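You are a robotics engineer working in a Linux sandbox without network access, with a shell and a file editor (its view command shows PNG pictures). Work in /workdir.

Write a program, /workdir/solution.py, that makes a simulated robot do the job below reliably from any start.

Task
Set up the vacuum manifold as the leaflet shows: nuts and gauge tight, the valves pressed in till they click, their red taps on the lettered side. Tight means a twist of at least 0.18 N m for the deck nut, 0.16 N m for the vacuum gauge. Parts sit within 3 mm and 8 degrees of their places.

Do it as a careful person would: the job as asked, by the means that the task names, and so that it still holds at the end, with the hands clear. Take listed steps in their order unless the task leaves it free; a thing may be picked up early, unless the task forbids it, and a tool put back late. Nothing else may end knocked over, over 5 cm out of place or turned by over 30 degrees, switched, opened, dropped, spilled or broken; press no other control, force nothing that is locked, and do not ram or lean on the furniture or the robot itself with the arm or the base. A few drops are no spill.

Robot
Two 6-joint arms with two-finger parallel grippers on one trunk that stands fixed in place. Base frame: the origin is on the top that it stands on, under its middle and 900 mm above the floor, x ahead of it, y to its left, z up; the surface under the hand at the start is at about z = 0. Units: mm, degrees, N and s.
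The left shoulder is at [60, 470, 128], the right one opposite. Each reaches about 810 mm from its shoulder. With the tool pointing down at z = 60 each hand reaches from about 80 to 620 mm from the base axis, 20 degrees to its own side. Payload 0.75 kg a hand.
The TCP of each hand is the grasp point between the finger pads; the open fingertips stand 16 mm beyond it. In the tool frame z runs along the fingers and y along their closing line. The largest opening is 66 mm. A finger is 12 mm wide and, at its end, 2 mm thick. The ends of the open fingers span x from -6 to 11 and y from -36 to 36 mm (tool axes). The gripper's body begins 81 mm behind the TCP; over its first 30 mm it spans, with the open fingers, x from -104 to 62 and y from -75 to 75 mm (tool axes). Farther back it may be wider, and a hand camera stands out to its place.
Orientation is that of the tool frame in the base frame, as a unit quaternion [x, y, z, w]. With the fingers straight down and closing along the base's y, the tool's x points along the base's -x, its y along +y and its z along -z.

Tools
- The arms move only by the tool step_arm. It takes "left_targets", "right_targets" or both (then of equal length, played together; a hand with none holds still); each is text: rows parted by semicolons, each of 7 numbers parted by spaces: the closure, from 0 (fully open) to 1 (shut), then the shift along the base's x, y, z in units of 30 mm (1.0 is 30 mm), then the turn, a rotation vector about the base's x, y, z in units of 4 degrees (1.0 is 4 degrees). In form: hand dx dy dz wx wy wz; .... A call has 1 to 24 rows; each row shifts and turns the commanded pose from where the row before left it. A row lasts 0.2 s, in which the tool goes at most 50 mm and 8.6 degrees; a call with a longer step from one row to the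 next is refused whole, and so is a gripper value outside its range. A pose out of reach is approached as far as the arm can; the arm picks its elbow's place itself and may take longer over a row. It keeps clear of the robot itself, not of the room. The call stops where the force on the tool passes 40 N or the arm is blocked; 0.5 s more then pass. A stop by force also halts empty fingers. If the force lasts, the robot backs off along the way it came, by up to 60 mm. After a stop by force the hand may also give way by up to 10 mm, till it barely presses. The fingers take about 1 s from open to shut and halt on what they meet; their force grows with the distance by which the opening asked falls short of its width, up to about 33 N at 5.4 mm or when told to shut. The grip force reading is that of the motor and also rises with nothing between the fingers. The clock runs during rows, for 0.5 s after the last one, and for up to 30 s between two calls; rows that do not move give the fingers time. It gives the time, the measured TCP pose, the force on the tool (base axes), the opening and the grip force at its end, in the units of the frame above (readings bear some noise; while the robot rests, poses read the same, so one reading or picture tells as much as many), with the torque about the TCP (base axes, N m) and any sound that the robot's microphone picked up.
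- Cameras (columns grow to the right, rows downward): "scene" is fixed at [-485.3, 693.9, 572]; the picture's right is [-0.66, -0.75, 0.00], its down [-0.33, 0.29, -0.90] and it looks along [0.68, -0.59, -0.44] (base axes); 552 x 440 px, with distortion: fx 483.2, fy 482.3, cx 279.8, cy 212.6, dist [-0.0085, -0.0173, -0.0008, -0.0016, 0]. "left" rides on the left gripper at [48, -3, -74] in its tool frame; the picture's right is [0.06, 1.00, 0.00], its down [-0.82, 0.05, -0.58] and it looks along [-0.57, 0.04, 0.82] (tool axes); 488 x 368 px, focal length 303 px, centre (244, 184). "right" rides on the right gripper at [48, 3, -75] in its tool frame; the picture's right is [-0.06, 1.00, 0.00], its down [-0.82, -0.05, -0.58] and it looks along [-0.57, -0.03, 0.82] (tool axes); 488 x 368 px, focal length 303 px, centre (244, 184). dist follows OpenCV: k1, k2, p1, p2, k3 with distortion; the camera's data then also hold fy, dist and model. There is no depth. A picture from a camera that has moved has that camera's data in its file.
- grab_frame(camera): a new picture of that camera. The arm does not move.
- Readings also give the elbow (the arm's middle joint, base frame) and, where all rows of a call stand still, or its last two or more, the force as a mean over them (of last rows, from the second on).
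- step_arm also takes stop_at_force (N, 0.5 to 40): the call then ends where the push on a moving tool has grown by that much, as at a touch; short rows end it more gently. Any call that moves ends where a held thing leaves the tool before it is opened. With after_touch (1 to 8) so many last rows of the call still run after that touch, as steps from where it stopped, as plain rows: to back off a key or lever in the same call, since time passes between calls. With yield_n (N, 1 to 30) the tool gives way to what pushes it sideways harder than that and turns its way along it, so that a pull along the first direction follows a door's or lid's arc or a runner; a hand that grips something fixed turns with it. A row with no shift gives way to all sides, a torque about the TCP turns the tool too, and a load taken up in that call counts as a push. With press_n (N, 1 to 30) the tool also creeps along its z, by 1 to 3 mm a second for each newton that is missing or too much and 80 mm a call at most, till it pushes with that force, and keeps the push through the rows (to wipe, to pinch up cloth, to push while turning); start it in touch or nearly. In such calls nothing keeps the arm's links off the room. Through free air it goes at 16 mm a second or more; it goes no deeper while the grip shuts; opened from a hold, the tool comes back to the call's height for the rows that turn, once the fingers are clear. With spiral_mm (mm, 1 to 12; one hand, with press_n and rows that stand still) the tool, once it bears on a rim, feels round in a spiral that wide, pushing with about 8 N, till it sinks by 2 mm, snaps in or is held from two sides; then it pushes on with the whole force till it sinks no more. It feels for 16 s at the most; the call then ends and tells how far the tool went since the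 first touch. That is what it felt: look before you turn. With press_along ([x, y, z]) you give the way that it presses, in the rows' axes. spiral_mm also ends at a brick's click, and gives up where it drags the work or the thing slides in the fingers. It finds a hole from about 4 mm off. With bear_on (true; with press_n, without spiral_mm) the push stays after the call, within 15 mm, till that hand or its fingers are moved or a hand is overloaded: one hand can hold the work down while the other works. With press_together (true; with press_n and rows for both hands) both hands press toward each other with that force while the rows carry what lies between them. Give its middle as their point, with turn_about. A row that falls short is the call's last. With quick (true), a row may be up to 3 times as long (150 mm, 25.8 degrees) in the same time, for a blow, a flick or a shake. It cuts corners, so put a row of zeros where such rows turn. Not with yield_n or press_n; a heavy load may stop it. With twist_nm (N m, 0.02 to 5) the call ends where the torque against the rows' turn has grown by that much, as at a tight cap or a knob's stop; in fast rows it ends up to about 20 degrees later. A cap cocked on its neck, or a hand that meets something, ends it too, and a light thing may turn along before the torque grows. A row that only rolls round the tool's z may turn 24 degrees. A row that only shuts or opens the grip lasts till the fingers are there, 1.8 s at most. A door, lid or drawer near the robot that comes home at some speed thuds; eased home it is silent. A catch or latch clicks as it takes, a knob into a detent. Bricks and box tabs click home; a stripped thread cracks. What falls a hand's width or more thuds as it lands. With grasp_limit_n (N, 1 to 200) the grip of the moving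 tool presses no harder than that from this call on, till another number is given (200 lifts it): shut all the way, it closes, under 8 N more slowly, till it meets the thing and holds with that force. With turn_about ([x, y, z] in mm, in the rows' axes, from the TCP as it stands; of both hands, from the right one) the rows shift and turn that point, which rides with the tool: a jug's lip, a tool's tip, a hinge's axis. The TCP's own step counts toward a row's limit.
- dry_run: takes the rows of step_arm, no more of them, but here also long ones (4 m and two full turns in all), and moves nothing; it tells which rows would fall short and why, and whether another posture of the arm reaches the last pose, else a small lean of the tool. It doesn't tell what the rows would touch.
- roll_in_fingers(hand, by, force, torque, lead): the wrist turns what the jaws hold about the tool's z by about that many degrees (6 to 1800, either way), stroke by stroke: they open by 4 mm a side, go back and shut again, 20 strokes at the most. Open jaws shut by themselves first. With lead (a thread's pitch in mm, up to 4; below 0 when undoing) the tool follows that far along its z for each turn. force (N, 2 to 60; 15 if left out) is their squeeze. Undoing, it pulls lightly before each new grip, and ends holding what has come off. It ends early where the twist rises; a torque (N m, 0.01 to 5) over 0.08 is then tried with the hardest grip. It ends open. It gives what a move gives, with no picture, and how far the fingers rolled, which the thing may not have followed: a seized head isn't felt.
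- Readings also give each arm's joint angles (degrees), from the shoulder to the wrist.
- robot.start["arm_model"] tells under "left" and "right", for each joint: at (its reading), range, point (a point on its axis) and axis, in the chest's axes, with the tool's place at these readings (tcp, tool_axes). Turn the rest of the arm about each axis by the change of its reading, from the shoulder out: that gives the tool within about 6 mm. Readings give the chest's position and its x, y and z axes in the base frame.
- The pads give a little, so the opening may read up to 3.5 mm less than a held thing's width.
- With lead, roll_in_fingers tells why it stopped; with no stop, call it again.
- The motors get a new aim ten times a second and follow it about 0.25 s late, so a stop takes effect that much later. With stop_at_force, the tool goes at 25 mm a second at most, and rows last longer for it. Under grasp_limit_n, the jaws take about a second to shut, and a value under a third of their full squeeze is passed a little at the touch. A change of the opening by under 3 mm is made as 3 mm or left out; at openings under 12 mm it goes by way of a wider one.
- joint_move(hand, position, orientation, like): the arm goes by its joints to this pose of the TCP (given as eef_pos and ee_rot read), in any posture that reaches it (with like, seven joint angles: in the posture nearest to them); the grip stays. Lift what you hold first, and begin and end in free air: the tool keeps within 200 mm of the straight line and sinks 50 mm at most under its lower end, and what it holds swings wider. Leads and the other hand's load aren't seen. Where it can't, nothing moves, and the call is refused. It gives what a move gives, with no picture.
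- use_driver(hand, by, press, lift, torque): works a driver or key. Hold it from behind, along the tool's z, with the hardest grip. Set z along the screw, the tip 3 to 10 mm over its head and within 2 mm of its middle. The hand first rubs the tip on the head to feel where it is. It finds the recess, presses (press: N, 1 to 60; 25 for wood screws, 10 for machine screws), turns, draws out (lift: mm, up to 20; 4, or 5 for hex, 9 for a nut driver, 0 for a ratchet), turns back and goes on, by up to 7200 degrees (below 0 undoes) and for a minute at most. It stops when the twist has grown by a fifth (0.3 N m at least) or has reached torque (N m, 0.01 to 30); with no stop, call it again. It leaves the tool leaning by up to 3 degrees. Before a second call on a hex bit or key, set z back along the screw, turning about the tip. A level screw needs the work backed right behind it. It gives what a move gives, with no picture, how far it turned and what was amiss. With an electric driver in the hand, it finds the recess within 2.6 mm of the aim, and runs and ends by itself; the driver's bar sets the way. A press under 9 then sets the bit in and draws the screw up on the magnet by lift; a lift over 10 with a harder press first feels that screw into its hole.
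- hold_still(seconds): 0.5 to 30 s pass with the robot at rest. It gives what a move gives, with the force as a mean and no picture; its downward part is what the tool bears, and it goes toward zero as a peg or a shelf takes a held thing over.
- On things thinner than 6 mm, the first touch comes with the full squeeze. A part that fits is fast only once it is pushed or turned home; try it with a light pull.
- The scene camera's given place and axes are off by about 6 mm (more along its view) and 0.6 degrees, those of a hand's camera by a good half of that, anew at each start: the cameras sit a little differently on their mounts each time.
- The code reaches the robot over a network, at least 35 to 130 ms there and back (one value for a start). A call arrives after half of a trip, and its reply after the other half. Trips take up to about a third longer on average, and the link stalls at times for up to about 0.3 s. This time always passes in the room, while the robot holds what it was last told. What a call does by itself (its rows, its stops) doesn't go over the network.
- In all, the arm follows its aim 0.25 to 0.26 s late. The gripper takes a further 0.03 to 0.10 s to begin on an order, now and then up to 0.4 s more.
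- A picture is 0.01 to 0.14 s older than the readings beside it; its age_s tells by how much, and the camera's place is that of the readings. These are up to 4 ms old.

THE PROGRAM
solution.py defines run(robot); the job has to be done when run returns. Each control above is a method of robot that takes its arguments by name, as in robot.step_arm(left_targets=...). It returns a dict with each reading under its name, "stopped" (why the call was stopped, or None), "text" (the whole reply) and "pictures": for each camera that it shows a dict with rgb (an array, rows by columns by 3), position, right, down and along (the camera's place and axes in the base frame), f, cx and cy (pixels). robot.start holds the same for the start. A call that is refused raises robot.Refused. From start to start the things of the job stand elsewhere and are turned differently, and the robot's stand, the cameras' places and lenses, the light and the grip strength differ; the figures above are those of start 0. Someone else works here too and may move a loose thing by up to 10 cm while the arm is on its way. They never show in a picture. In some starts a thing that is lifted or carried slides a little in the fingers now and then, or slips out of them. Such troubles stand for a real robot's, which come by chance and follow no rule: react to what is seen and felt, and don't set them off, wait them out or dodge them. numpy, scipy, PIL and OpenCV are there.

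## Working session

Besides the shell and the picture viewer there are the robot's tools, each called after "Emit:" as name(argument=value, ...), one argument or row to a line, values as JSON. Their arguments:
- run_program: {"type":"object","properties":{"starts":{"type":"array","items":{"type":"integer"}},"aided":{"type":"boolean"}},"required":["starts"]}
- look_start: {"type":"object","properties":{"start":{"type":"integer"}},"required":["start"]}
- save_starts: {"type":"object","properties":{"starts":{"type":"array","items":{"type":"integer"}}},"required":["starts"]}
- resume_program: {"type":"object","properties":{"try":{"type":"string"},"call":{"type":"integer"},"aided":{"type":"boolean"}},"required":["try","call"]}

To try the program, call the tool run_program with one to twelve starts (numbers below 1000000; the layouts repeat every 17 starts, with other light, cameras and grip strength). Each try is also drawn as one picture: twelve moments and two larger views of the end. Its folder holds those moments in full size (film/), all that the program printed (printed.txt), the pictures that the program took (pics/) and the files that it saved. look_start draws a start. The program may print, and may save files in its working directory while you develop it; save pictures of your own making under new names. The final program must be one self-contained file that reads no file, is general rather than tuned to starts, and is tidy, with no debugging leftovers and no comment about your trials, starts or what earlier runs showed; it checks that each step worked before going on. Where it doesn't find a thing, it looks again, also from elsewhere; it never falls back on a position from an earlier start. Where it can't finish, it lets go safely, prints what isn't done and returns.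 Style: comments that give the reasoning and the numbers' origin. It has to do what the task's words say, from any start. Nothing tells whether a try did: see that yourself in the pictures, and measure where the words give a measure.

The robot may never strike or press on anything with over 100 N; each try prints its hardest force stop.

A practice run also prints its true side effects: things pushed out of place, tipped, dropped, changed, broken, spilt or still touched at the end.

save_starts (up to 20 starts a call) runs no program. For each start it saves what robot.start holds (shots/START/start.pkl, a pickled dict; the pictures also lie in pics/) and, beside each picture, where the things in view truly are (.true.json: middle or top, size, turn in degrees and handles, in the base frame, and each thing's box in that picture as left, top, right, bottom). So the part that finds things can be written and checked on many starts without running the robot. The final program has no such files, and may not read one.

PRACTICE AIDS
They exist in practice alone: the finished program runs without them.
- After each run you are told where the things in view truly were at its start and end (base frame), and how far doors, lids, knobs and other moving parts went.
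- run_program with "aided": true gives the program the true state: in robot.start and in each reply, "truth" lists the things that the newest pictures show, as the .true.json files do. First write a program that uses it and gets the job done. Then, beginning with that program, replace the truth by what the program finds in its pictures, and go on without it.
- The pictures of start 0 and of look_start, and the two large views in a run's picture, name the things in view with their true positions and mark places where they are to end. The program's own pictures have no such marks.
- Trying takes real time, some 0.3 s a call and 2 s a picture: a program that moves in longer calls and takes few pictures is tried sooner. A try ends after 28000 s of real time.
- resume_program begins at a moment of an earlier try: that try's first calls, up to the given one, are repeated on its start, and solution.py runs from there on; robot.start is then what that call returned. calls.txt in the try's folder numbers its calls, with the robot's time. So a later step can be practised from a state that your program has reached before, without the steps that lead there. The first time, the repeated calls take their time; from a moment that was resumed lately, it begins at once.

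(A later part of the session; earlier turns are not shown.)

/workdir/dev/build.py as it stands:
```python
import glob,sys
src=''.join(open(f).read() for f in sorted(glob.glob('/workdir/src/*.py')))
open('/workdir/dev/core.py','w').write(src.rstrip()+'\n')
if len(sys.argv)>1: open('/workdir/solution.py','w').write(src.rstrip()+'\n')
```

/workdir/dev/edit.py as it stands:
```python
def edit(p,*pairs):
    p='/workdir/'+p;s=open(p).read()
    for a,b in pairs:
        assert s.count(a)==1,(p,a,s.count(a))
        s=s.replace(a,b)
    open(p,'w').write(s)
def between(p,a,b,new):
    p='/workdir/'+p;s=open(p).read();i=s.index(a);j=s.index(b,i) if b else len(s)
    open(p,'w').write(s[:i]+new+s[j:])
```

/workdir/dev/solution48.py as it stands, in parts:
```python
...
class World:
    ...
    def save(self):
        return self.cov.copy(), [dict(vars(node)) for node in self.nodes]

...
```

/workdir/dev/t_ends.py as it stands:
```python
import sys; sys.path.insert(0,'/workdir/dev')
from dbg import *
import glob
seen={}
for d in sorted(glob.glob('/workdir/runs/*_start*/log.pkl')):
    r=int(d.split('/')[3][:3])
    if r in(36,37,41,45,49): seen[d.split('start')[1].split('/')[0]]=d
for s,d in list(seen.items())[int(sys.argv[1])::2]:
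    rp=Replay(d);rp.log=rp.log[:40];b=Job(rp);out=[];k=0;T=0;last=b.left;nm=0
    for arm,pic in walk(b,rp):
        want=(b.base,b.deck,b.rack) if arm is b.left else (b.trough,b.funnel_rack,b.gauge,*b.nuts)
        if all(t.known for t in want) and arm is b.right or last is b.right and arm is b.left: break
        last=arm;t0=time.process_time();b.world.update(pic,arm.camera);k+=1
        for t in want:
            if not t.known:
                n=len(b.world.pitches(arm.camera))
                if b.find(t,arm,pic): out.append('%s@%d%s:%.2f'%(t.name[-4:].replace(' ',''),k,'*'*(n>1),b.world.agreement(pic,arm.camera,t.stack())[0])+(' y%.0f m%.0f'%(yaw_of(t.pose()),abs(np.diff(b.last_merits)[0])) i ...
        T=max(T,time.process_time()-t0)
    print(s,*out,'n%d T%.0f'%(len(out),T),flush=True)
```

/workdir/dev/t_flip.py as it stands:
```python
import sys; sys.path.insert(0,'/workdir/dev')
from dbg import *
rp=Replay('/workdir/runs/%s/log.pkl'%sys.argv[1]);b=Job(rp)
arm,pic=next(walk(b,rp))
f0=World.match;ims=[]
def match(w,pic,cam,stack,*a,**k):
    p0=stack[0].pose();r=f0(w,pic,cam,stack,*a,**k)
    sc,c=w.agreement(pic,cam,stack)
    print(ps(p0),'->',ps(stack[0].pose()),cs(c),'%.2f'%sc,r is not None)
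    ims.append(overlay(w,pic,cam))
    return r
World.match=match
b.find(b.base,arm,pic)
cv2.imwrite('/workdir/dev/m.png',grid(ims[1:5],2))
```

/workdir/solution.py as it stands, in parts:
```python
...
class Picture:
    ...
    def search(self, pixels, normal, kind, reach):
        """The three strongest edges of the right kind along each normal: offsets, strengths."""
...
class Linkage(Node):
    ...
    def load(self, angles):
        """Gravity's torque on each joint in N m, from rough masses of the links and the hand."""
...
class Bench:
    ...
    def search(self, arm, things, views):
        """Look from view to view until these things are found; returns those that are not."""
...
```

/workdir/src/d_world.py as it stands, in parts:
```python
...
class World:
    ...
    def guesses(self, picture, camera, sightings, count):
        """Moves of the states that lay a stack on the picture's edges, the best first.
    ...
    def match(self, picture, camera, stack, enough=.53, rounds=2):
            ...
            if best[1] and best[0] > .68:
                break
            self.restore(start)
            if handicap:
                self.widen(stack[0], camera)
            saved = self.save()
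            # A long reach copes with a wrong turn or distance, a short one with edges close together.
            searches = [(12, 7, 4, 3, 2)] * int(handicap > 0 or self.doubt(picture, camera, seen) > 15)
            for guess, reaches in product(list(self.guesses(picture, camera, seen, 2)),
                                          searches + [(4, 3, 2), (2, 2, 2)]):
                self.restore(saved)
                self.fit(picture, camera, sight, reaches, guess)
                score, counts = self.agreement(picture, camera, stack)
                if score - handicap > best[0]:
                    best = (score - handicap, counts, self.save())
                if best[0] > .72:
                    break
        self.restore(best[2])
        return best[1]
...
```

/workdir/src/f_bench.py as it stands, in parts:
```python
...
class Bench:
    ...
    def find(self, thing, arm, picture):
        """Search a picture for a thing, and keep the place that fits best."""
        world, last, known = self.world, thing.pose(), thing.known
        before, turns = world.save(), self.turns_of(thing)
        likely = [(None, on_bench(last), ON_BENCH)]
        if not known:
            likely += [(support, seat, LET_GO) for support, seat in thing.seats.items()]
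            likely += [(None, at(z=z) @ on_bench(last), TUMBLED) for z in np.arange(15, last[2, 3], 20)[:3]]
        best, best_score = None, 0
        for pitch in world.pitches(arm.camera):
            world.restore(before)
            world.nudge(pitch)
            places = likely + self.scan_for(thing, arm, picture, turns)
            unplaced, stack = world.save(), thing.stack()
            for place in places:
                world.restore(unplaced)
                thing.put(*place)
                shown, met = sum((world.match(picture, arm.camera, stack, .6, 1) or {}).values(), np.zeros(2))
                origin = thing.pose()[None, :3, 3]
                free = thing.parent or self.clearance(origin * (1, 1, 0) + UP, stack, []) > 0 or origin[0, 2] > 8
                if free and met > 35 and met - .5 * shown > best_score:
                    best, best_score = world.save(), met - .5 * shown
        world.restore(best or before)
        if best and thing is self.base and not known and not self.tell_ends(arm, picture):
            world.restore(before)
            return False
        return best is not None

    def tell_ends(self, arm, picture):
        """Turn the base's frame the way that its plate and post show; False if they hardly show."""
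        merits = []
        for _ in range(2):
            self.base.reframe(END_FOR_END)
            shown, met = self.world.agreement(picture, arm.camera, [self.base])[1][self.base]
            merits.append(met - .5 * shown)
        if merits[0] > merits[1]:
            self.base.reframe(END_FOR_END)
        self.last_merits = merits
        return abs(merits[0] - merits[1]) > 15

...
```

```bash
cd /workdir; export OMP_NUM_THREADS=1 OPENBLAS_NUM_THREADS=1; sed -i 's/^    print(ps(p0)/    if r: print(ps(p0)/' dev/t_flip.py; python dev/t_flip.py 049_start68; echo; python dev/t_flip.py 041_start51
```

```text
(288.0 246.6 0.0 yaw 75.0 tilt 0.0) -> (290.3 235.9 -0.0 yaw 74.8 tilt 0.0) manifold base:527/705 0.61 True
(316.0 202.8 0.0 yaw 75.0 tilt 0.0) -> (295.8 210.8 0.0 yaw 75.9 tilt 0.0) manifold base:628/710 0.83 True

(270.0 181.0 0.0 yaw -105.0 tilt 0.0) -> (270.4 160.6 -0.0 yaw -104.5 tilt 0.0) manifold base:731/823 0.89 True
(300.0 143.1 0.0 yaw -105.0 tilt 0.0) -> (279.8 151.1 0.0 yaw -104.0 tilt 0.0) manifold base:656/827 0.71 True
(316.0 201.1 0.0 yaw 75.0 tilt 0.0) -> (293.8 210.9 0.0 yaw 75.8 tilt 0.0) manifold base:592/707 0.77 True
```

```bash
cd /workdir; export OMP_NUM_THREADS=1 OPENBLAS_NUM_THREADS=1; python - <<'E'
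import sys;sys.path.insert(0,'dev')
from edit import *
edit('src/d_world.py',('''            for guess, reaches in product(list(self.guesses(picture, camera, seen, 2)),
                                          searches + [(4, 3, 2), (2, 2, 2)]):
''','''            slid = product(self.guesses(picture, camera, seen, 2), searches + [(4, 3, 2), (2, 2, 2)])
            for guess, reaches in [*slid, *product([0], searches)]:
'''))
E
python dev/build.py; python dev/t_flip.py 049_start68; sed -i 's/in(36,37,41,45,49): seen/in(45,49) or r==41 and "start5" in d: seen/' dev/t_ends.py; python dev/t_ends.py 0 > dev/e0.txt 2>&1 & python dev/t_ends.py 1 > dev/e1.txt 2>&1; wait; cat dev/e0.txt dev/e1.txt | sort -n | sed 's/0\.\([0-9][0-9]\)/\1/g' | cut -d' ' -f1-4,6,7,13- | tr '\n' ';'
```

```text
(270.0 180.6 0.0 yaw -105.0 tilt 0.0) -> (270.8 160.9 0.0 yaw -104.5 tilt 0.0) manifold base:738/831 0.90 True
(288.0 246.6 0.0 yaw 75.0 tilt 0.0) -> (290.3 235.9 -0.0 yaw 74.8 tilt 0.0) manifold base:527/705 0.61 True
(300.0 144.8 0.0 yaw -105.0 tilt 0.0) -> (281.5 150.8 0.0 yaw -104.0 tilt 0.0) manifold base:573/806 0.60 True
(316.0 202.8 0.0 yaw 75.0 tilt 0.0) -> (295.8 210.8 0.0 yaw 75.9 tilt 0.0) manifold base:628/710 0.83 True
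50 base@1*:87 y-97 m101 rack@2:85 y-4 n8 T12;51 base@1*:89 y-104 m43 rack@2:91 y-7 n8 T14;52 base@1*:85 y-78 m106 rack@2:82 y1 n8 T12;53 base@1*:90 y-99 m108 rack@2:90 y-14 n8 T12;54 base@1*:90 y-107 m133 rack@2:92 y3 n8 T13;55 base@1*:87 y-79 m60 rack@2:91 y-5 n8 T11;56 base@1*:75 y-77 m88 rack@2:80 y-10 n8 T12;57 base@1*:86 y-67 m103 rack@2:91 y9 n8 T11;58 base@1*:85 y-88 m122 rack@2:82 y1 n8 T11;59 base@1*:87 y-106 m114 rack@2:89 y-2 n8 T12;60 base@1*:83 y-67 m96 rack@2:88 y-9 n8 T10;61 base@1*:85 y-87 m99 rack@2:89 y-10 n8 T12;62 base@1*:88 y-84 m118 rack@2:87 y-7 n8 T11;63 base@1*:76 y-68 m104 rack@2:90 y5 n8 T10;64 base@1*:75 y-82 m95 rack@2:79 y-5 n8 T12;65 base@1*:89 y-94 m120 rack@2:87 y5 n8 T11;66 base@1*:79 y-70 m115 rack@2:92 y-1 n8 T11;68 base@1*:90 y-104 m52 rack@2:92 y-7 n8 T12;
```

```bash
cd /workdir; export OMP_NUM_THREADS=1 OPENBLAS_NUM_THREADS=1; python - <<'E'
import sys;sys.path.insert(0,'dev')
from edit import *
edit('src/f_bench.py',('''                if free and met > 35 and met - .5 * shown > best_score:
                    best, best_score = world.save(), met - .5 * shown
''','''                score = met - .5 * shown - 10 * pitch.any()    # another pitch has to do clearly better
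                if free and met > 35 and score > best_score:
                    best, best_score = world.save(), score
'''))
E
python dev/build.py; sed -i 's/in(45,49) or r==41 and "start5" in d: seen/==49 or d.split("start")[1][:2] in("42","59","29"): seen/' dev/t_ends.py; python dev/t_ends.py 0 > dev/e0.txt 2>&1 & python dev/t_ends.py 1 > dev/e1.txt 2>&1; wait; cat dev/e0.txt dev/e1.txt
python - <<'E'
import sys;sys.path.insert(0,'dev')
from edit import *
edit('src/f_bench.py',('''        self.last_merits = merits
''',''))
E
python dev/build.py x; python -c "import ast;ast.parse(open('solution.py').read())"; awk 'length>120' solution.py | wc -l; python -m pyflakes solution.py 2>&1 | head; diff dev/solution48.py solution.py | grep -c '^[<>]'; cp solution.py dev/solution50.py; cp -r src src_bak50
```

```text
29 base@1*:0.71 y-68 m114 deck@2:1.00 rack@2:0.88 y4 ough@3*:0.88 rack@4:0.78 ut1@4:0.73 auge@5:0.73 ut2@5:0.81 n8 T13
59 base@1*:0.87 y-106 m112 deck@2:0.98 rack@2:0.88 y-1 ough@3*:0.85 rack@4:0.78 auge@4:0.67 ut1@5:0.81 ut2@5:0.87 n8 T12
42 base@1*:0.85 y-106 m86 deck@2:0.98 rack@2:0.88 y-1 ough@3*:0.81 rack@4:0.75 auge@4:0.74 ut1@5:0.92 ut2@5:0.91 n8 T13
68 base@1*:0.90 y-104 m52 deck@2:0.97 rack@2:0.92 y-7 ough@8*:0.84 rack@9:0.85 ut1@9:0.92 ut2@10:0.75 auge@11:0.85 n8 T13
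0
python3.13: No module named pyflakes
93
```

Emit:
run_program(
  starts=[79,80,81,82,83,84,85,86,87,88,89,93],
)

```text
start 79: the program ran to its end; ended at 1599 s after 1078 calls; force stops 0; side effects: none; picture: runs/050_start79/film.png
truly, at the start (base frame, mm): manifold base middle [271.0, 78.0, 42.0], turned -86.0 degrees; waste trough middle [247.0, -142.0, 22.0], turned 5.0 degrees; manifold deck middle [339.0, 370.0, 6.0], turned 8.0 degrees; spin column middle [280.0, 530.0, 26.0], turned -98.0 degrees; column funnel middle [190.0, -223.0, 34.0], turned -85.0 degrees; spin column middle [325.0, 524.0, 26.0], turned -98.0 degrees; column funnel middle [235.0, -219.0, 34.0], turned -85.0 degrees; spin column middle [369.0, 517.0, 26.0], turned -98.0 degrees; column funnel middle [279.0, -215.0, 34.0], turned -85.0 degrees; spin column middle [414.0, 511.0, 26.0], turned -98.0 degrees; column funnel middle [324.0, -212.0, 34.0], turned -85.0 degrees; deck nut middle [125.0, -200.0, 8.0], turned -75.0 degrees; deck nut middle [381.0, -267.0, 8.0], turned -73.0 degrees; vacuum gauge middle [449.0, -201.0, 18.0], turned -82.0 degrees; luer valve middle [271.0, 486.0, 29.0], turned -98.0 degrees; luer valve middle [315.0, 480.0, 29.0], turned -98.0 degrees
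truly, at the end (base frame, mm): manifold base middle [258.0, 85.0, 42.0], turned -84.0 degrees; manifold deck middle [254.0, 115.0, 66.0], turned -84.0 degrees; spin column middle [260.0, 56.0, 111.0], turned -103.0 degrees; column funnel middle [260.0, 56.0, 145.0], turned -116.0 degrees; spin column middle [256.0, 96.0, 111.0], turned -104.0 degrees; column funnel middle [256.0, 96.0, 145.0], turned -128.0 degrees; column funnel middle [252.0, 134.0, 145.0], turned -122.0 degrees; column funnel middle [248.0, 174.0, 145.0], turned -84.0 degrees; deck nut middle [265.0, 10.0, 80.0], turned -80.0 degrees; vacuum gauge middle [272.0, -57.0, 68.0], turned -3.0 degrees; luer valve middle [257.0, 55.0, 83.0], turned -86.0 degrees; luer valve middle [253.0, 95.0, 82.0], turned -84.0 degrees; wide parts block middle [342.0, 498.0, 9.0], turned -99.0 degrees; narrow parts block middle [258.0, -214.0, 9.0], turned -85.0 degrees; tip box lid middle [560.0, -299.0, 56.0], turned to -0.0 degrees (shut 0.0, open 110.0); tip box middle [560.0, -300.0, 20.0], turned -180.0 degrees
truly, parts that move: tip box lid turns from 0 (shut) to 110 (open) degrees: -0 at the start, -0 to -0 on the way, -0 at the end
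The manifold is set up.

start 80: the program ran to its end; ended at 1528 s after 1011 calls; force stops 0; side effects: none; picture: runs/050_start80/film.png
truly, at the start (base frame, mm): manifold base middle [210.0, 95.0, 42.0], turned -69.0 degrees; waste trough middle [234.0, -147.0, 22.0], turned -1.0 degrees; manifold deck middle [275.0, 365.0, 6.0], turned 6.0 degrees; spin column middle [225.0, 505.0, 26.0], turned -86.0 degrees; column funnel middle [237.0, -219.0, 34.0], turned -88.0 degrees; spin column middle [269.0, 508.0, 26.0], turned -86.0 degrees; column funnel middle [282.0, -218.0, 34.0], turned -88.0 degrees; spin column middle [314.0, 511.0, 26.0], turned -86.0 degrees; column funnel middle [327.0, -216.0, 34.0], turned -88.0 degrees; spin column middle [359.0, 514.0, 26.0], turned -86.0 degrees; column funnel middle [372.0, -215.0, 34.0], turned -88.0 degrees; deck nut middle [107.0, -228.0, 8.0], turned -107.0 degrees; deck nut middle [122.0, -301.0, 8.0], turned -60.0 degrees; vacuum gauge middle [334.0, -291.0, 18.0], turned -62.0 degrees; luer valve middle [224.0, 460.0, 29.0], turned -86.0 degrees; luer valve middle [269.0, 463.0, 29.0], turned -86.0 degrees
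truly, at the end (base frame, mm): manifold base middle [203.0, 101.0, 42.0], turned -70.0 degrees; manifold deck middle [193.0, 130.0, 66.0], turned -70.0 degrees; column funnel middle [213.0, 74.0, 145.0], turned -108.0 degrees; column funnel middle [199.0, 112.0, 145.0], turned -131.0 degrees; column funnel middle [185.0, 149.0, 145.0], turned -134.0 degrees; spin column middle [172.0, 186.0, 111.0], turned -69.0 degrees; column funnel middle [171.0, 186.0, 145.0], turned -84.0 degrees; vacuum gauge middle [253.0, -32.0, 68.0], turned -14.0 degrees; wide parts block middle [291.0, 487.0, 9.0], turned -86.0 degrees; narrow parts block middle [308.0, -216.0, 9.0], turned -88.0 degrees; tip box lid middle [560.0, -299.0, 56.0], turned to -0.0 degrees (shut 0.0, open 110.0); tip box middle [560.0, -300.0, 20.0], turned -180.0 degrees; tip box lid middle [641.0, 500.0, 118.0], turned to -0.0 degrees (shut 0.0, open 110.0); tip box middle [640.0, 500.0, 82.0], turned 95.0 degrees; north retort stand middle [220.0, -730.0, 340.0], turned -90.0 degrees; leaflet middle [481.0, 41.0, 133.0], turned -89.0 degrees
truly, parts that move: tip box lid turns from 0 (shut) to 110 (open) degrees: -0 at the start, -0 to -0 on the way, -0 at the end; tip box lid turns from 0 (shut) to 110 (open) degrees: -0 at the start, -0 to -0 on the way, -0 at the end
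The manifold is set up.

start 81: the program ran to its end; ended at 1335 s after 938 calls; force stops 0; side effects: none; picture: runs/050_start81/film.png
truly, at the start (base frame, mm): manifold base middle [217.0, 135.0, 42.0], turned -80.0 degrees; waste trough middle [272.0, -118.0, 22.0], turned -9.0 degrees; manifold deck middle [311.0, 408.0, 6.0], turned 1.0 degrees; spin column middle [218.0, 532.0, 26.0], turned -93.0 degrees; column funnel middle [112.0, -225.0, 34.0], turned -87.0 degrees; spin column middle [263.0, 530.0, 26.0], turned -93.0 degrees; column funnel middle [157.0, -222.0, 34.0], turned -87.0 degrees; spin column middle [307.0, 527.0, 26.0], turned -93.0 degrees; column funnel middle [202.0, -220.0, 34.0], turned -87.0 degrees; spin column middle [352.0, 525.0, 26.0], turned -93.0 degrees; column funnel middle [247.0, -218.0, 34.0], turned -87.0 degrees; deck nut middle [134.0, -327.0, 8.0], turned -59.0 degrees; vacuum gauge middle [423.0, -244.0, 18.0], turned -95.0 degrees; luer valve middle [212.0, 487.0, 29.0], turned -93.0 degrees; luer valve middle [257.0, 485.0, 29.0], turned -93.0 degrees; luer valve middle [302.0, 483.0, 29.0], turned -93.0 degrees
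truly, at the end (base frame, mm): manifold base middle [212.0, 136.0, 42.0], turned -80.0 degrees; manifold deck middle [207.0, 165.0, 66.0], turned -80.0 degrees; spin column middle [217.0, 106.0, 111.0], turned -105.0 degrees; column funnel middle [217.0, 106.0, 145.0], turned -6.0 degrees; spin column middle [210.0, 146.0, 111.0], turned -99.0 degrees; column funnel middle [210.0, 146.0, 145.0], turned -154.0 degrees; spin column middle [203.0, 185.0, 111.0], turned -100.0 degrees; column funnel middle [203.0, 185.0, 145.0], turned -141.0 degrees; spin column middle [196.0, 224.0, 111.0], turned -100.0 degrees; column funnel middle [196.0, 224.0, 145.0], turned -80.0 degrees; deck nut middle [189.0, 269.0, 80.0], turned -72.0 degrees; deck nut middle [225.0, 62.0, 80.0], turned -57.0 degrees; vacuum gauge middle [237.0, -4.0, 68.0], turned -40.0 degrees; luer valve middle [215.0, 106.0, 82.0], turned -78.0 degrees; luer valve middle [207.0, 145.0, 82.0], turned -82.0 degrees; luer valve middle [200.0, 184.0, 82.0], turned -80.0 degrees
The manifold is set up.

start 82: the program ran to its end; ended at 1487 s after 687 calls; force stops 0; side effects: none; picture: runs/050_start82/film.png
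truly, at the start (base frame, mm): manifold base middle [258.0, 91.0, 42.0], turned -94.0 degrees; waste trough middle [279.0, -130.0, 22.0], turned 1.0 degrees; manifold deck middle [250.0, 330.0, 6.0], turned -7.0 degrees; spin column middle [278.0, 514.0, 26.0], turned -85.0 degrees; column funnel middle [265.0, -205.0, 34.0], turned -87.0 degrees; spin column middle [323.0, 518.0, 26.0], turned -85.0 degrees; column funnel middle [310.0, -203.0, 34.0], turned -87.0 degrees; spin column middle [367.0, 522.0, 26.0], turned -85.0 degrees; column funnel middle [355.0, -201.0, 34.0], turned -87.0 degrees; spin column middle [412.0, 527.0, 26.0], turned -85.0 degrees; column funnel middle [400.0, -199.0, 34.0], turned -87.0 degrees; deck nut middle [183.0, -307.0, 8.0], turned -89.0 degrees; deck nut middle [326.0, -324.0, 8.0], turned -53.0 degrees; vacuum gauge middle [390.0, -311.0, 18.0], turned -95.0 degrees; luer valve middle [279.0, 469.0, 29.0], turned -85.0 degrees; luer valve middle [324.0, 473.0, 29.0], turned -85.0 degrees
truly, at the end (base frame, mm): manifold base middle [249.0, 95.0, 42.0], turned -92.0 degrees; manifold deck middle [250.0, 124.0, 66.0], turned -93.0 degrees; spin column middle [278.0, 514.0, 26.0], turned -85.0 degrees; column funnel middle [265.0, -205.0, 34.0], turned -87.0 degrees; spin column middle [323.0, 518.0, 26.0], turned -85.0 degrees; column funnel middle [310.0, -203.0, 34.0], turned -87.0 degrees; spin column middle [367.0, 522.0, 26.0], turned -85.0 degrees; column funnel middle [355.0, -201.0, 34.0], turned -87.0 degrees; spin column middle [412.0, 527.0, 26.0], turned -85.0 degrees; column funnel middle [400.0, -199.0, 34.0], turned -87.0 degrees; deck nut middle [246.0, 20.0, 80.0], turned -9.0 degrees; deck nut middle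 [255.0, 229.0, 80.0], turned -14.0 degrees; vacuum gauge middle [477.0, -314.0, 18.0], turned -107.0 degrees; luer valve middle [369.0, 477.0, 29.0], turned -85.0 degrees; luer valve middle [413.0, 482.0, 29.0], turned -85.0 degrees; wide parts block middle [347.0, 498.0, 9.0], turned -85.0 degrees
gauge: the gauge slipped out of the fingers
gauge: cannot find the gauge
gauge: cannot find the gauge
gauge: cannot find the gauge
gauge: cannot find the gauge
gauge: cannot find the gauge
Not done: gauge, valve 1, valve 2, valve 3, valve 4, column 1, column 2, column 3, column 4, funnel 1, funnel 2, funnel 3, funnel 4, check of funnel 1, check of funnel 2, check of funnel 3, tidying up

start 83: the program ran to its end; ended at 1512 s after 983 calls; force stops 1, the hardest at 42 N; side effects: none; picture: runs/050_start83/film.png
truly, at the start (base frame, mm): manifold base middle [195.0, 123.0, 42.0], turned -72.0 degrees; waste trough middle [196.0, -127.0, 22.0], turned -2.0 degrees; manifold deck middle [356.0, 372.0, 6.0], turned 3.0 degrees; spin column middle [238.0, 513.0, 26.0], turned -94.0 degrees; column funnel middle [212.0, -196.0, 34.0], turned -102.0 degrees; spin column middle [283.0, 511.0, 26.0], turned -94.0 degrees; column funnel middle [256.0, -206.0, 34.0], turned -102.0 degrees; spin column middle [328.0, 508.0, 26.0], turned -94.0 degrees; column funnel middle [300.0, -215.0, 34.0], turned -102.0 degrees; spin column middle [373.0, 505.0, 26.0], turned -94.0 degrees; column funnel middle [344.0, -224.0, 34.0], turned -102.0 degrees; deck nut middle [125.0, -186.0, 8.0], turned -71.0 degrees; deck nut middle [143.0, -292.0, 8.0], turned -62.0 degrees; vacuum gauge middle [318.0, -309.0, 18.0], turned -104.0 degrees; luer valve middle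 [232.0, 469.0, 29.0], turned -94.0 degrees; luer valve middle [277.0, 466.0, 29.0], turned -94.0 degrees
truly, at the end (base frame, mm): manifold base middle [191.0, 127.0, 42.0], turned -73.0 degrees; manifold deck middle [182.0, 155.0, 66.0], turned -73.0 degrees; spin column middle [200.0, 98.0, 111.0], turned -92.0 degrees; column funnel middle [199.0, 98.0, 145.0], turned 2.0 degrees; spin column middle [188.0, 137.0, 111.0], turned -93.0 degrees; column funnel middle [187.0, 136.0, 145.0], turned -134.0 degrees; spin column middle [176.0, 175.0, 111.0], turned -93.0 degrees; column funnel middle [176.0, 175.0, 145.0], turned -146.0 degrees; spin column middle [164.0, 212.0, 111.0], turned -73.0 degrees; column funnel middle [163.0, 212.0, 145.0], turned -87.0 degrees; deck nut middle [151.0, 256.0, 80.0], turned -105.0 degrees; deck nut middle [214.0, 55.0, 80.0], turned -125.0 degrees; vacuum gauge middle [234.0, -9.0, 68.0], turned -34.0 degrees; luer valve middle [197.0, 97.0, 82.0], turned -74.0 degrees; luer valve middle [185.0, 135.0, 82.0], turned -74.0 degrees; luer valve middle [173.0, 174.0, 82.0], turned -77.0 degrees
The manifold is set up.

start 84: the program ran to its end; ended at 1404 s after 938 calls; force stops 1, the hardest at 40 N; side effects: none; picture: runs/050_start84/film.png
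truly, at the start (base frame, mm): manifold base middle [219.0, 127.0, 42.0], turned -97.0 degrees; waste trough middle [212.0, -111.0, 22.0], turned -9.0 degrees; manifold deck middle [308.0, 375.0, 6.0], turned -9.0 degrees; spin column middle [310.0, 525.0, 26.0], turned -93.0 degrees; column funnel middle [309.0, -225.0, 34.0], turned -81.0 degrees; spin column middle [355.0, 522.0, 26.0], turned -93.0 degrees; column funnel middle [353.0, -218.0, 34.0], turned -81.0 degrees; spin column middle [400.0, 520.0, 26.0], turned -93.0 degrees; column funnel middle [398.0, -211.0, 34.0], turned -81.0 degrees; spin column middle [445.0, 517.0, 26.0], turned -93.0 degrees; column funnel middle [442.0, -203.0, 34.0], turned -81.0 degrees; deck nut middle [87.0, -162.0, 8.0], turned -71.0 degrees; deck nut middle [136.0, -255.0, 8.0], turned -125.0 degrees; vacuum gauge middle [343.0, -339.0, 18.0], turned -110.0 degrees; luer valve middle [304.0, 480.0, 29.0], turned -93.0 degrees; luer valve middle [349.0, 477.0, 29.0], turned -93.0 degrees
truly, at the end (base frame, mm): manifold base middle [211.0, 131.0, 42.0], turned -97.0 degrees; manifold deck middle [214.0, 161.0, 66.0], turned -97.0 degrees; spin column middle [207.0, 102.0, 111.0], turned -115.0 degrees; column funnel middle [207.0, 102.0, 145.0], turned -111.0 degrees; spin column middle [211.0, 141.0, 111.0], turned -116.0 degrees; column funnel middle [211.0, 141.0, 145.0], turned -138.0 degrees; spin column middle [216.0, 181.0, 111.0], turned -116.0 degrees; column funnel middle [215.0, 181.0, 145.0], turned -140.0 degrees; spin column middle [221.0, 220.0, 111.0], turned -97.0 degrees; column funnel middle [220.0, 219.0, 145.0], turned -133.0 degrees; deck nut middle [227.0, 265.0, 80.0], turned -55.0 degrees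; deck nut middle [202.0, 56.0, 80.0], turned -109.0 degrees; vacuum gauge middle [195.0, -11.0, 68.0], turned -50.0 degrees; luer valve middle [204.0, 102.0, 82.0], turned -98.0 degrees; luer valve middle [208.0, 142.0, 83.0], turned -97.0 degrees; luer valve middle [213.0, 182.0, 83.0], turned -98.0 degrees
deck: the deck slipped out of the fingers
The manifold is set up.

start 85: the program ran to its end; ended at 1463 s after 951 calls; force stops 0; side effects: none; picture: runs/050_start85/film.png
truly, at the start (base frame, mm): manifold base middle [272.0, 159.0, 42.0], turned -104.0 degrees; waste trough middle [259.0, -90.0, 22.0], turned 28.0 degrees; manifold deck middle [290.0, 379.0, 6.0], turned -1.0 degrees; spin column middle [211.0, 528.0, 26.0], turned -97.0 degrees; column funnel middle [152.0, -205.0, 34.0], turned -92.0 degrees; spin column middle [255.0, 522.0, 26.0], turned -97.0 degrees; column funnel middle [197.0, -206.0, 34.0], turned -92.0 degrees; spin column middle [300.0, 517.0, 26.0], turned -97.0 degrees; column funnel middle [242.0, -207.0, 34.0], turned -92.0 degrees; spin column middle [345.0, 512.0, 26.0], turned -97.0 degrees; column funnel middle [287.0, -209.0, 34.0], turned -92.0 degrees; deck nut middle [96.0, -242.0, 8.0], turned -82.0 degrees; deck nut middle [226.0, -322.0, 8.0], turned -101.0 degrees; vacuum gauge middle [342.0, -308.0, 18.0], turned -58.0 degrees; luer valve middle [202.0, 483.0, 29.0], turned -97.0 degrees; luer valve middle [247.0, 478.0, 29.0], turned -97.0 degrees
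truly, at the end (base frame, mm): manifold base middle [260.0, 164.0, 42.0], turned -104.0 degrees; manifold deck middle [267.0, 193.0, 66.0], turned -104.0 degrees; spin column middle [252.0, 135.0, 111.0], turned -125.0 degrees; column funnel middle [252.0, 135.0, 145.0], turned -32.0 degrees; spin column middle [262.0, 174.0, 111.0], turned -126.0 degrees; column funnel middle [261.0, 174.0, 145.0], turned -179.0 degrees; spin column middle [272.0, 212.0, 111.0], turned -124.0 degrees; column funnel middle [271.0, 212.0, 145.0], turned -176.0 degrees; spin column middle [281.0, 251.0, 111.0], turned -124.0 degrees; column funnel middle [280.0, 251.0, 145.0], turned 150.0 degrees; deck nut middle [294.0, 294.0, 80.0], turned -64.0 degrees; deck nut middle [242.0, 91.0, 80.0], turned -75.0 degrees; vacuum gauge middle [225.0, 26.0, 68.0], turned -5.0 degrees; luer valve middle [249.0, 136.0, 82.0], turned -105.0 degrees; luer valve middle [259.0, 174.0, 82.0], turned -107.0 degrees; luer valve middle [269.0, 213.0, 82.0], turned -105.0 degrees
The manifold is set up.

start 86: the program ran to its end; ended at 1418 s after 972 calls; force stops 0; side effects: none; picture: runs/050_start86/film.png
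truly, at the start (base frame, mm): manifold base middle [246.0, 137.0, 42.0], turned -79.0 degrees; waste trough middle [284.0, -114.0, 22.0], turned 8.0 degrees; manifold deck middle [326.0, 357.0, 6.0], turned 0.0 degrees; spin column middle [267.0, 513.0, 26.0], turned -89.0 degrees; column funnel middle [207.0, -199.0, 34.0], turned -88.0 degrees; spin column middle [312.0, 514.0, 26.0], turned -89.0 degrees; column funnel middle [252.0, -198.0, 34.0], turned -88.0 degrees; spin column middle [357.0, 515.0, 26.0], turned -89.0 degrees; column funnel middle [297.0, -196.0, 34.0], turned -88.0 degrees; spin column middle [402.0, 516.0, 26.0], turned -89.0 degrees; column funnel middle [342.0, -194.0, 34.0], turned -88.0 degrees; deck nut middle [109.0, -212.0, 8.0], turned -77.0 degrees; deck nut middle [133.0, -273.0, 8.0], turned -108.0 degrees; vacuum gauge middle [427.0, -253.0, 18.0], turned -123.0 degrees; luer valve middle [265.0, 468.0, 29.0], turned -89.0 degrees; luer valve middle [310.0, 469.0, 29.0], turned -89.0 degrees
truly, at the end (base frame, mm): manifold base middle [241.0, 138.0, 42.0], turned -79.0 degrees; manifold deck middle [236.0, 168.0, 66.0], turned -79.0 degrees; spin column middle [247.0, 109.0, 111.0], turned -102.0 degrees; column funnel middle [247.0, 110.0, 145.0], turned -7.0 degrees; spin column middle [239.0, 149.0, 111.0], turned -103.0 degrees; column funnel middle [239.0, 149.0, 145.0], turned -141.0 degrees; spin column middle [232.0, 188.0, 111.0], turned -80.0 degrees; column funnel middle [232.0, 188.0, 145.0], turned -140.0 degrees; spin column middle [225.0, 227.0, 111.0], turned -79.0 degrees; column funnel middle [224.0, 227.0, 145.0], turned -94.0 degrees; deck nut middle [255.0, 64.0, 80.0], turned -61.0 degrees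; deck nut middle [216.0, 271.0, 80.0], turned -118.0 degrees; vacuum gauge middle [268.0, -2.0, 68.0], turned -31.0 degrees; luer valve middle [244.0, 109.0, 83.0], turned -79.0 degrees; luer valve middle [237.0, 148.0, 83.0], turned -80.0 degrees; luer valve middle [229.0, 187.0, 82.0], turned -80.0 degrees
deck: the deck slipped out of the fingers
The manifold is set up.

start 87: the program ran to its end; ended at 1439 s after 993 calls; force stops 0; side effects: none; picture: runs/050_start87/film.png
truly, at the start (base frame, mm): manifold base middle [253.0, 141.0, 42.0], turned -97.0 degrees; waste trough middle [230.0, -104.0, 22.0], turned -12.0 degrees; manifold deck middle [299.0, 366.0, 6.0], turned 0.0 degrees; spin column middle [235.0, 533.0, 26.0], turned -102.0 degrees; column funnel middle [123.0, -218.0, 34.0], turned -94.0 degrees; spin column middle [279.0, 524.0, 26.0], turned -102.0 degrees; column funnel middle [168.0, -222.0, 34.0], turned -94.0 degrees; spin column middle [323.0, 515.0, 26.0], turned -102.0 degrees; column funnel middle [212.0, -225.0, 34.0], turned -94.0 degrees; spin column middle [367.0, 506.0, 26.0], turned -102.0 degrees; column funnel middle [257.0, -228.0, 34.0], turned -94.0 degrees; deck nut middle [167.0, -303.0, 8.0], turned -54.0 degrees; deck nut middle [261.0, -319.0, 8.0], turned -56.0 degrees; vacuum gauge middle [382.0, -330.0, 18.0], turned -80.0 degrees; luer valve middle [222.0, 490.0, 29.0], turned -102.0 degrees; luer valve middle [267.0, 481.0, 29.0], turned -102.0 degrees
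truly, at the end (base frame, mm): manifold base middle [245.0, 145.0, 42.0], turned -96.0 degrees; manifold deck middle [247.0, 175.0, 66.0], turned -96.0 degrees; spin column middle [240.0, 116.0, 111.0], turned -121.0 degrees; column funnel middle [240.0, 115.0, 145.0], turned -23.0 degrees; spin column middle [244.0, 155.0, 111.0], turned -120.0 degrees; column funnel middle [244.0, 155.0, 145.0], turned -23.0 degrees; spin column middle [248.0, 195.0, 111.0], turned -122.0 degrees; column funnel middle [249.0, 195.0, 145.0], turned -155.0 degrees; spin column middle [252.0, 235.0, 112.0], turned -118.0 degrees; column funnel middle [252.0, 235.0, 146.0], turned -95.0 degrees; deck nut middle [258.0, 280.0, 80.0], turned 64.0 degrees; deck nut middle [237.0, 71.0, 80.0], turned 62.0 degrees; vacuum gauge middle [230.0, 4.0, 68.0], turned -25.0 degrees; luer valve middle [238.0, 116.0, 82.0], turned -94.0 degrees; luer valve middle [242.0, 156.0, 82.0], turned -96.0 degrees; luer valve middle [246.0, 195.0, 82.0], turned -95.0 degrees
The manifold is set up.

start 88: the program ran to its end; ended at 1595 s after 1030 calls; force stops 0; side effects: none; picture: runs/050_start88/film.png
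truly, at the start (base frame, mm): manifold base middle [230.0, 111.0, 42.0], turned -107.0 degrees; waste trough middle [315.0, -147.0, 22.0], turned -3.0 degrees; manifold deck middle [256.0, 380.0, 6.0], turned 11.0 degrees; spin column middle [223.0, 522.0, 26.0], turned -87.0 degrees; column funnel middle [241.0, -220.0, 34.0], turned -93.0 degrees; spin column middle [268.0, 524.0, 26.0], turned -87.0 degrees; column funnel middle [286.0, -222.0, 34.0], turned -93.0 degrees; spin column middle [313.0, 527.0, 26.0], turned -87.0 degrees; column funnel middle [331.0, -225.0, 34.0], turned -93.0 degrees; spin column middle [358.0, 529.0, 26.0], turned -87.0 degrees; column funnel middle [376.0, -227.0, 34.0], turned -93.0 degrees; deck nut middle [301.0, -336.0, 8.0], turned -94.0 degrees; deck nut middle [177.0, -299.0, 8.0], turned -100.0 degrees; vacuum gauge middle [446.0, -177.0, 18.0], turned -101.0 degrees; luer valve middle [223.0, 477.0, 29.0], turned -87.0 degrees; luer valve middle [268.0, 479.0, 29.0], turned -87.0 degrees
truly, at the end (base frame, mm): manifold base middle [224.0, 113.0, 42.0], turned -107.0 degrees; manifold deck middle [232.0, 143.0, 66.0], turned 73.0 degrees; spin column middle [215.0, 86.0, 111.0], turned -107.0 degrees; column funnel middle [215.0, 86.0, 145.0], turned -121.0 degrees; spin column middle [226.0, 124.0, 111.0], turned -126.0 degrees; column funnel middle [226.0, 124.0, 145.0], turned -146.0 degrees; spin column middle [238.0, 162.0, 111.0], turned -131.0 degrees; column funnel middle [238.0, 162.0, 145.0], turned -151.0 degrees; spin column middle [249.0, 200.0, 111.0], turned -126.0 degrees; column funnel middle [248.0, 200.0, 145.0], turned -122.0 degrees; deck nut middle [203.0, 42.0, 80.0], turned -65.0 degrees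; vacuum gauge middle [184.0, -23.0, 68.0], turned -79.0 degrees; luer valve middle [212.0, 87.0, 83.0], turned -107.0 degrees; luer valve middle [224.0, 125.0, 82.0], turned -109.0 degrees; luer valve middle [235.0, 163.0, 82.0], turned -106.0 degrees; luer valve middle [247.0, 202.0, 82.0], turned -111.0 degrees
waste trough: the waste trough does not sit right
The manifold is set up.

start 89: the program ran to its end; ended at 1309 s after 872 calls; force stops 0; side effects: none; picture: runs/050_start89/film.png
truly, at the start (base frame, mm): manifold base middle [228.0, 164.0, 42.0], turned -80.0 degrees; waste trough middle [173.0, -115.0, 22.0], turned 12.0 degrees; manifold deck middle [297.0, 392.0, 6.0], turned 0.0 degrees; spin column middle [245.0, 527.0, 26.0], turned -95.0 degrees; column funnel middle [323.0, -210.0, 34.0], turned -89.0 degrees; spin column middle [289.0, 523.0, 26.0], turned -95.0 degrees; column funnel middle [368.0, -210.0, 34.0], turned -89.0 degrees; spin column middle [334.0, 519.0, 26.0], turned -95.0 degrees; column funnel middle [413.0, -209.0, 34.0], turned -89.0 degrees; spin column middle [379.0, 515.0, 26.0], turned -95.0 degrees; column funnel middle [458.0, -209.0, 34.0], turned -89.0 degrees; deck nut middle [122.0, -223.0, 8.0], turned -117.0 degrees; deck nut middle [152.0, -322.0, 8.0], turned -98.0 degrees; vacuum gauge middle [218.0, -213.0, 18.0], turned -54.0 degrees; luer valve middle [238.0, 483.0, 29.0], turned -95.0 degrees; luer valve middle [282.0, 479.0, 29.0], turned -95.0 degrees
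truly, at the end (base frame, mm): manifold base middle [220.0, 165.0, 42.0], turned -81.0 degrees; manifold deck middle [215.0, 194.0, 66.0], turned -81.0 degrees; spin column middle [224.0, 135.0, 111.0], turned -105.0 degrees; column funnel middle [224.0, 135.0, 145.0], turned 8.0 degrees; spin column middle [218.0, 175.0, 111.0], turned -102.0 degrees; column funnel middle [218.0, 175.0, 145.0], turned -8.0 degrees; spin column middle [212.0, 214.0, 111.0], turned -103.0 degrees; column funnel middle [212.0, 214.0, 145.0], turned -145.0 degrees; spin column middle [206.0, 253.0, 111.0], turned -104.0 degrees; column funnel middle [206.0, 253.0, 145.0], turned -81.0 degrees; deck nut middle [199.0, 298.0, 80.0], turned -103.0 degrees; deck nut middle [231.0, 91.0, 80.0], turned -66.0 degrees; vacuum gauge middle [241.0, 25.0, 68.0], turned -62.0 degrees; luer valve middle [221.0, 135.0, 82.0], turned -79.0 degrees; luer valve middle [215.0, 174.0, 82.0], turned -83.0 degrees; luer valve middle [209.0, 214.0, 82.0], turned -82.0 degrees
The manifold is set up.

start 93: the program ran to its end; ended at 1501 s after 999 calls; force stops 0; side effects: none; picture: runs/050_start93/film.png
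truly, at the start (base frame, mm): manifold base middle [250.0, 118.0, 42.0], turned -106.0 degrees; waste trough middle [237.0, -113.0, 22.0], turned -3.0 degrees; manifold deck middle [339.0, 386.0, 6.0], turned 3.0 degrees; spin column middle [261.0, 530.0, 26.0], turned -91.0 degrees; column funnel middle [205.0, -196.0, 34.0], turned -89.0 degrees; spin column middle [306.0, 529.0, 26.0], turned -91.0 degrees; column funnel middle [250.0, -195.0, 34.0], turned -89.0 degrees; spin column middle [351.0, 528.0, 26.0], turned -91.0 degrees; column funnel middle [295.0, -195.0, 34.0], turned -89.0 degrees; spin column middle [396.0, 528.0, 26.0], turned -91.0 degrees; column funnel middle [340.0, -194.0, 34.0], turned -89.0 degrees; deck nut middle [129.0, -304.0, 8.0], turned -126.0 degrees; deck nut middle [219.0, -295.0, 8.0], turned -110.0 degrees; vacuum gauge middle [383.0, -262.0, 18.0], turned -69.0 degrees; luer valve middle [257.0, 485.0, 29.0], turned -91.0 degrees; luer valve middle [302.0, 484.0, 29.0], turned -91.0 degrees
truly, at the end (base frame, mm): manifold base middle [242.0, 121.0, 42.0], turned -107.0 degrees; manifold deck middle [251.0, 150.0, 66.0], turned -107.0 degrees; spin column middle [233.0, 92.0, 111.0], turned -125.0 degrees; column funnel middle [233.0, 92.0, 145.0], turned -46.0 degrees; spin column middle [244.0, 131.0, 111.0], turned -127.0 degrees; column funnel middle [244.0, 130.0, 145.0], turned -175.0 degrees; spin column middle [256.0, 169.0, 111.0], turned -127.0 degrees; column funnel middle [256.0, 169.0, 145.0], turned -178.0 degrees; spin column middle [267.0, 207.0, 111.0], turned -127.0 degrees; column funnel middle [267.0, 207.0, 145.0], turned -92.0 degrees; deck nut middle [281.0, 250.0, 80.0], turned -100.0 degrees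; deck nut middle [221.0, 49.0, 80.0], turned -72.0 degrees; vacuum gauge middle [201.0, -15.0, 68.0], turned 28.0 degrees; luer valve middle [231.0, 93.0, 82.0], turned -109.0 degrees; luer valve middle [242.0, 131.0, 83.0], turned -108.0 degrees; luer valve middle [253.0, 170.0, 82.0], turned -108.0 degrees
The manifold is set up.
```

```bash
cd /workdir; cmp solution.py dev/solution50.py && echo same; python - <<'E'
import glob,re,cv2,numpy as np,json
d='runs/050_start82/'
L=[l.split() for l in open(d+'calls.txt')]
p=sorted((f for f in glob.glob(d+'pics/*.png') if '/000_' not in f),key=lambda f:int(re.search(r'/(\d+)_[a-z]+\.png',f)[1]))
g=[l for l in L if l[3]=='grab_frame'];print(len(p),len(g))
G=np.array([477,-314,25.]);ims=[]
first=next(i for i,f in enumerate(p) if 'right' in f and int(g[i][0])>150)
for f,l in list(zip(p,g))[first:]:
    j=json.load(open(f[:-4]+'.json'));R=np.array([j['right'],j['down'],j['along']]);q=R@(G-j['position']);uv=q[:2]/q[2]*j['f']+(j['cx'],j['cy'])
    if 'right' in f and len(ims)<12 and (q[2]>0 and 0<uv[0]<488 and 0<uv[1]<368 or len(ims)<4):
        im=cv2.imread(f)[::-1,::-1].copy();cv2.putText(im,f[-13:-4]+' '+l[1],(5,18),0,.6,(0,255,255),2);ims.append(cv2.resize(im,None,fx=.75,fy=.75,interpolation=cv2.INTER_AREA))
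while len(ims)%4: ims.append(ims[0]*0)
cv2.imwrite('dev/m.png',np.vstack([np.hstack(ims[i:i+4]) for i in range(0,len(ims),4)]))
E
```

```text
same
170 170
```

View /workdir/dev/m.png

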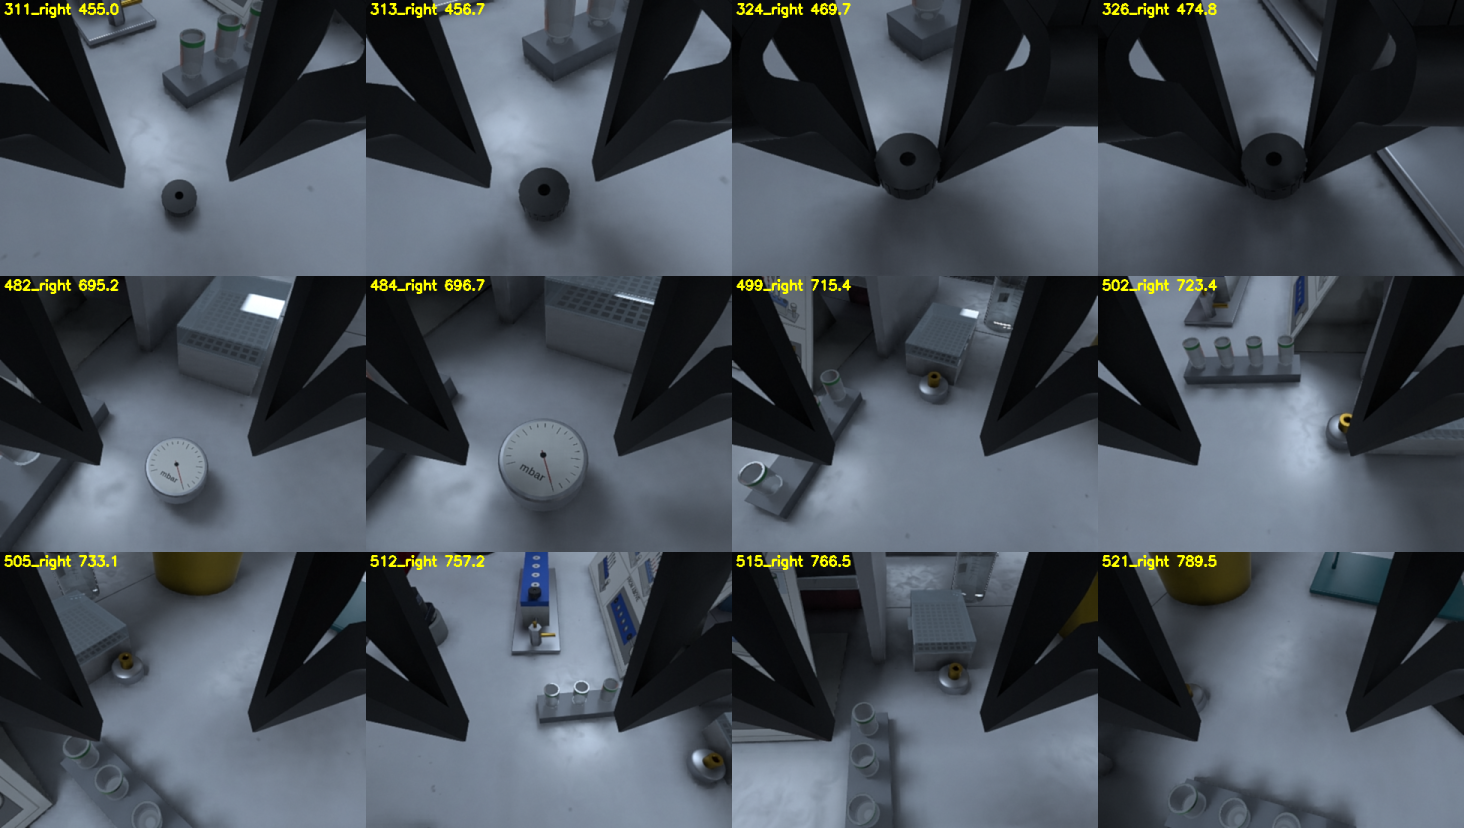

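```bash
cd /workdir; grep -H "slipped" runs/03[5-9]*/log.txt runs/04[0-689]*/log.txt runs/0{48,50}*/printed.txt 2>/dev/null | sed 's/ BACKOFF/ /;s/runs\///;s/.log.txt//;s/ out of the fingers//' | cut -c1-130; ls -d runs/03[5-7]_* runs/04[158]_* runs/050_* | wc -l; cat dev/drops.py; grep -n -A12 "^FIXTURES" src/*.py | cut -c1-150
```

```text
036_start18:waste trough: the waste trough slipped
036_start24:waste trough: the waste trough slipped
036_start25:waste trough: the waste trough slipped
036_start27:waste trough: the waste trough slipped
036_start28:waste trough: the waste trough slipped
036_start29:waste trough: the waste trough slipped
036_start31:waste trough: the waste trough slipped
037_start35:tidying up: the funnel rack slipped
037_start42:waste trough: the waste trough slipped
041_start49:deck: the deck slipped  insist:1673 > lay:1582 > take:1431 > lift:1339 > move:1006 > follow:989 > play:975 > send:960
041_start53:gauge: the gauge slipped  insist:1673 > fasten:1593 > take:1431 > lift:1339 > move:1006 > follow:989 > play:975 > send
041_start55:deck: the deck slipped  insist:1673 > lay:1583 > fit:1455 > travel:1091 > move:1006 > follow:989 > play:975 > send:960
042_start58:waste trough: the waste trough slipped  insist:1687 > lay:1596 > take:1441 > lift:1341 > move:1007 > follow:990 > play
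046_start64:TROUBLE the waste trough slipped
050_start82/printed.txt:gauge: the gauge slipped
050_start84/printed.txt:deck: the deck slipped
050_start86/printed.txt:deck: the deck slipped
74
import sys; sys.path.insert(0,'/workdir/dev')
from dbg import *
def run(robot,order=('deck','gauge!','valve 1','column 1','funnel 1!','valve 2','column 2!','valve 3!','nut 1!')):
    sys.stdout=open('log.txt','w',buffering=1)
    t,b=drive(robot,last='survey')
    todo={n[:-1] for n in order if n[-1]=='!'}
    fit=core.Hands.fit
    def dropping(s,arm,goal):
        if goal.part.name in todo:
            todo.remove(goal.part.name);s.park(s.other(arm))
            p=arm.pose()[:3,3];q=(goal.support.pose()@goal.seat)[:3,3]
            # a free place near the way
            best=max(((min(s.clearance(np.array([[x,y,5.]]),[]),70)-.15*np.hypot(x-(p[0]+q[0])/2,y-(p[1]+q[1])/2),x,y) for x in range(150,360,10) for y in (range(-20,420,10) if arm is s.left else range(-380,20,10))))
            pose=arm.pose().copy();pose[:3,3]=best[1],best[2],100
            arm.travel(pose,s.safe_height(arm));print('DROP at',best[1:])
            arm.set_opening(66);arm.set_opening(0)
        return fit(s,arm,goal)
    core.Hands.fit=dropping
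    steps=dict(b.steps())
    try:
        for name in order:
            name=name.rstrip('!');print('=====',name)
            if not b.insist(name,steps[name]): print('TROUBLE gave up');b.stop()
            freeze(b,name.replace(' ',''))
    except Exception as e:
        print('TROUBLE',repr(e));print(' > '.join('%s:%d'%(f.name,f.lineno) for f in traceback.extract_tb(e.__traceback__) if f.name not in('g','drive')))
    t.dump()
src/e_arm.py:14:FIXTURES = [(np.eye(4), np.array(corners, float)) for corners in (
src/e_arm.py-15-    ((-45, -45, 0), (45, 45, 100)), ((-200, -25, 0), (5, 25, 250)), ((-200, -25, 0), (-30, 25, 700)),
src/e_arm.py-16-    ((-50, 360, 0), (170, 580, 10)), ((-50, -580, 0), (170, -360, 10)),
src/e_arm.py-17-    ((470, -900, 300), (900, 900, 360)), ((550, -900, 0), (900, 900, 300)),
src/e_arm.py-18-    ((475, -380, 0), (900, -230, 70)))]
src/e_arm.py:19:FIXTURES.append((at(388, 90, 0, -6) @ frame(rotation_of([0, 20 * DEG, 0])), np.array([(0, -235, 0), (200, 240, 320)])))
src/e_arm.py-20-# The robot keeps a hand about 90 mm from the axis of a shoulder: an octagon of four boxes.
src/e_arm.py:21:FIXTURES += [(at(60, y, 0, yaw), np.array([(-88, -36, 0), (88, 36, 200)]))
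src/e_arm.py-22-             for y in (-470, 470) for yaw in (0, 45, 90, 135)]
src/e_arm.py-23-
src/e_arm.py-24-
src/e_arm.py-25-def hand_points(opening):
src/e_arm.py-26-    """Points on the fingers, the gripper's body, its camera and the wrist, in the tool frame."""
src/e_arm.py-27-    fingers = np.vstack([finger_outline(opening, side)[:6] for side in (-1, 1)])
src/e_arm.py-28-    roots = [(x, side * (y + opening / 2), -59) for x, y in ((-30, 18), (17, 28)) for side in (-1, 1)]
src/e_arm.py-29-    body = [*product((-50, 0, 50), (-75, 0, 75), [-81]), *product((-104, 62), (-30, 30), (-81, -130))]
src/e_arm.py-30-    wrist = list(product((-30, 30), (-30, 30), (-180, -230)))
src/e_arm.py-31-    return np.vstack([fingers, (fingers[:-1] + fingers[1:]) / 2, roots, body, (62, 0, -65), wrist])
src/e_arm.py-32-
src/e_arm.py-33-
```

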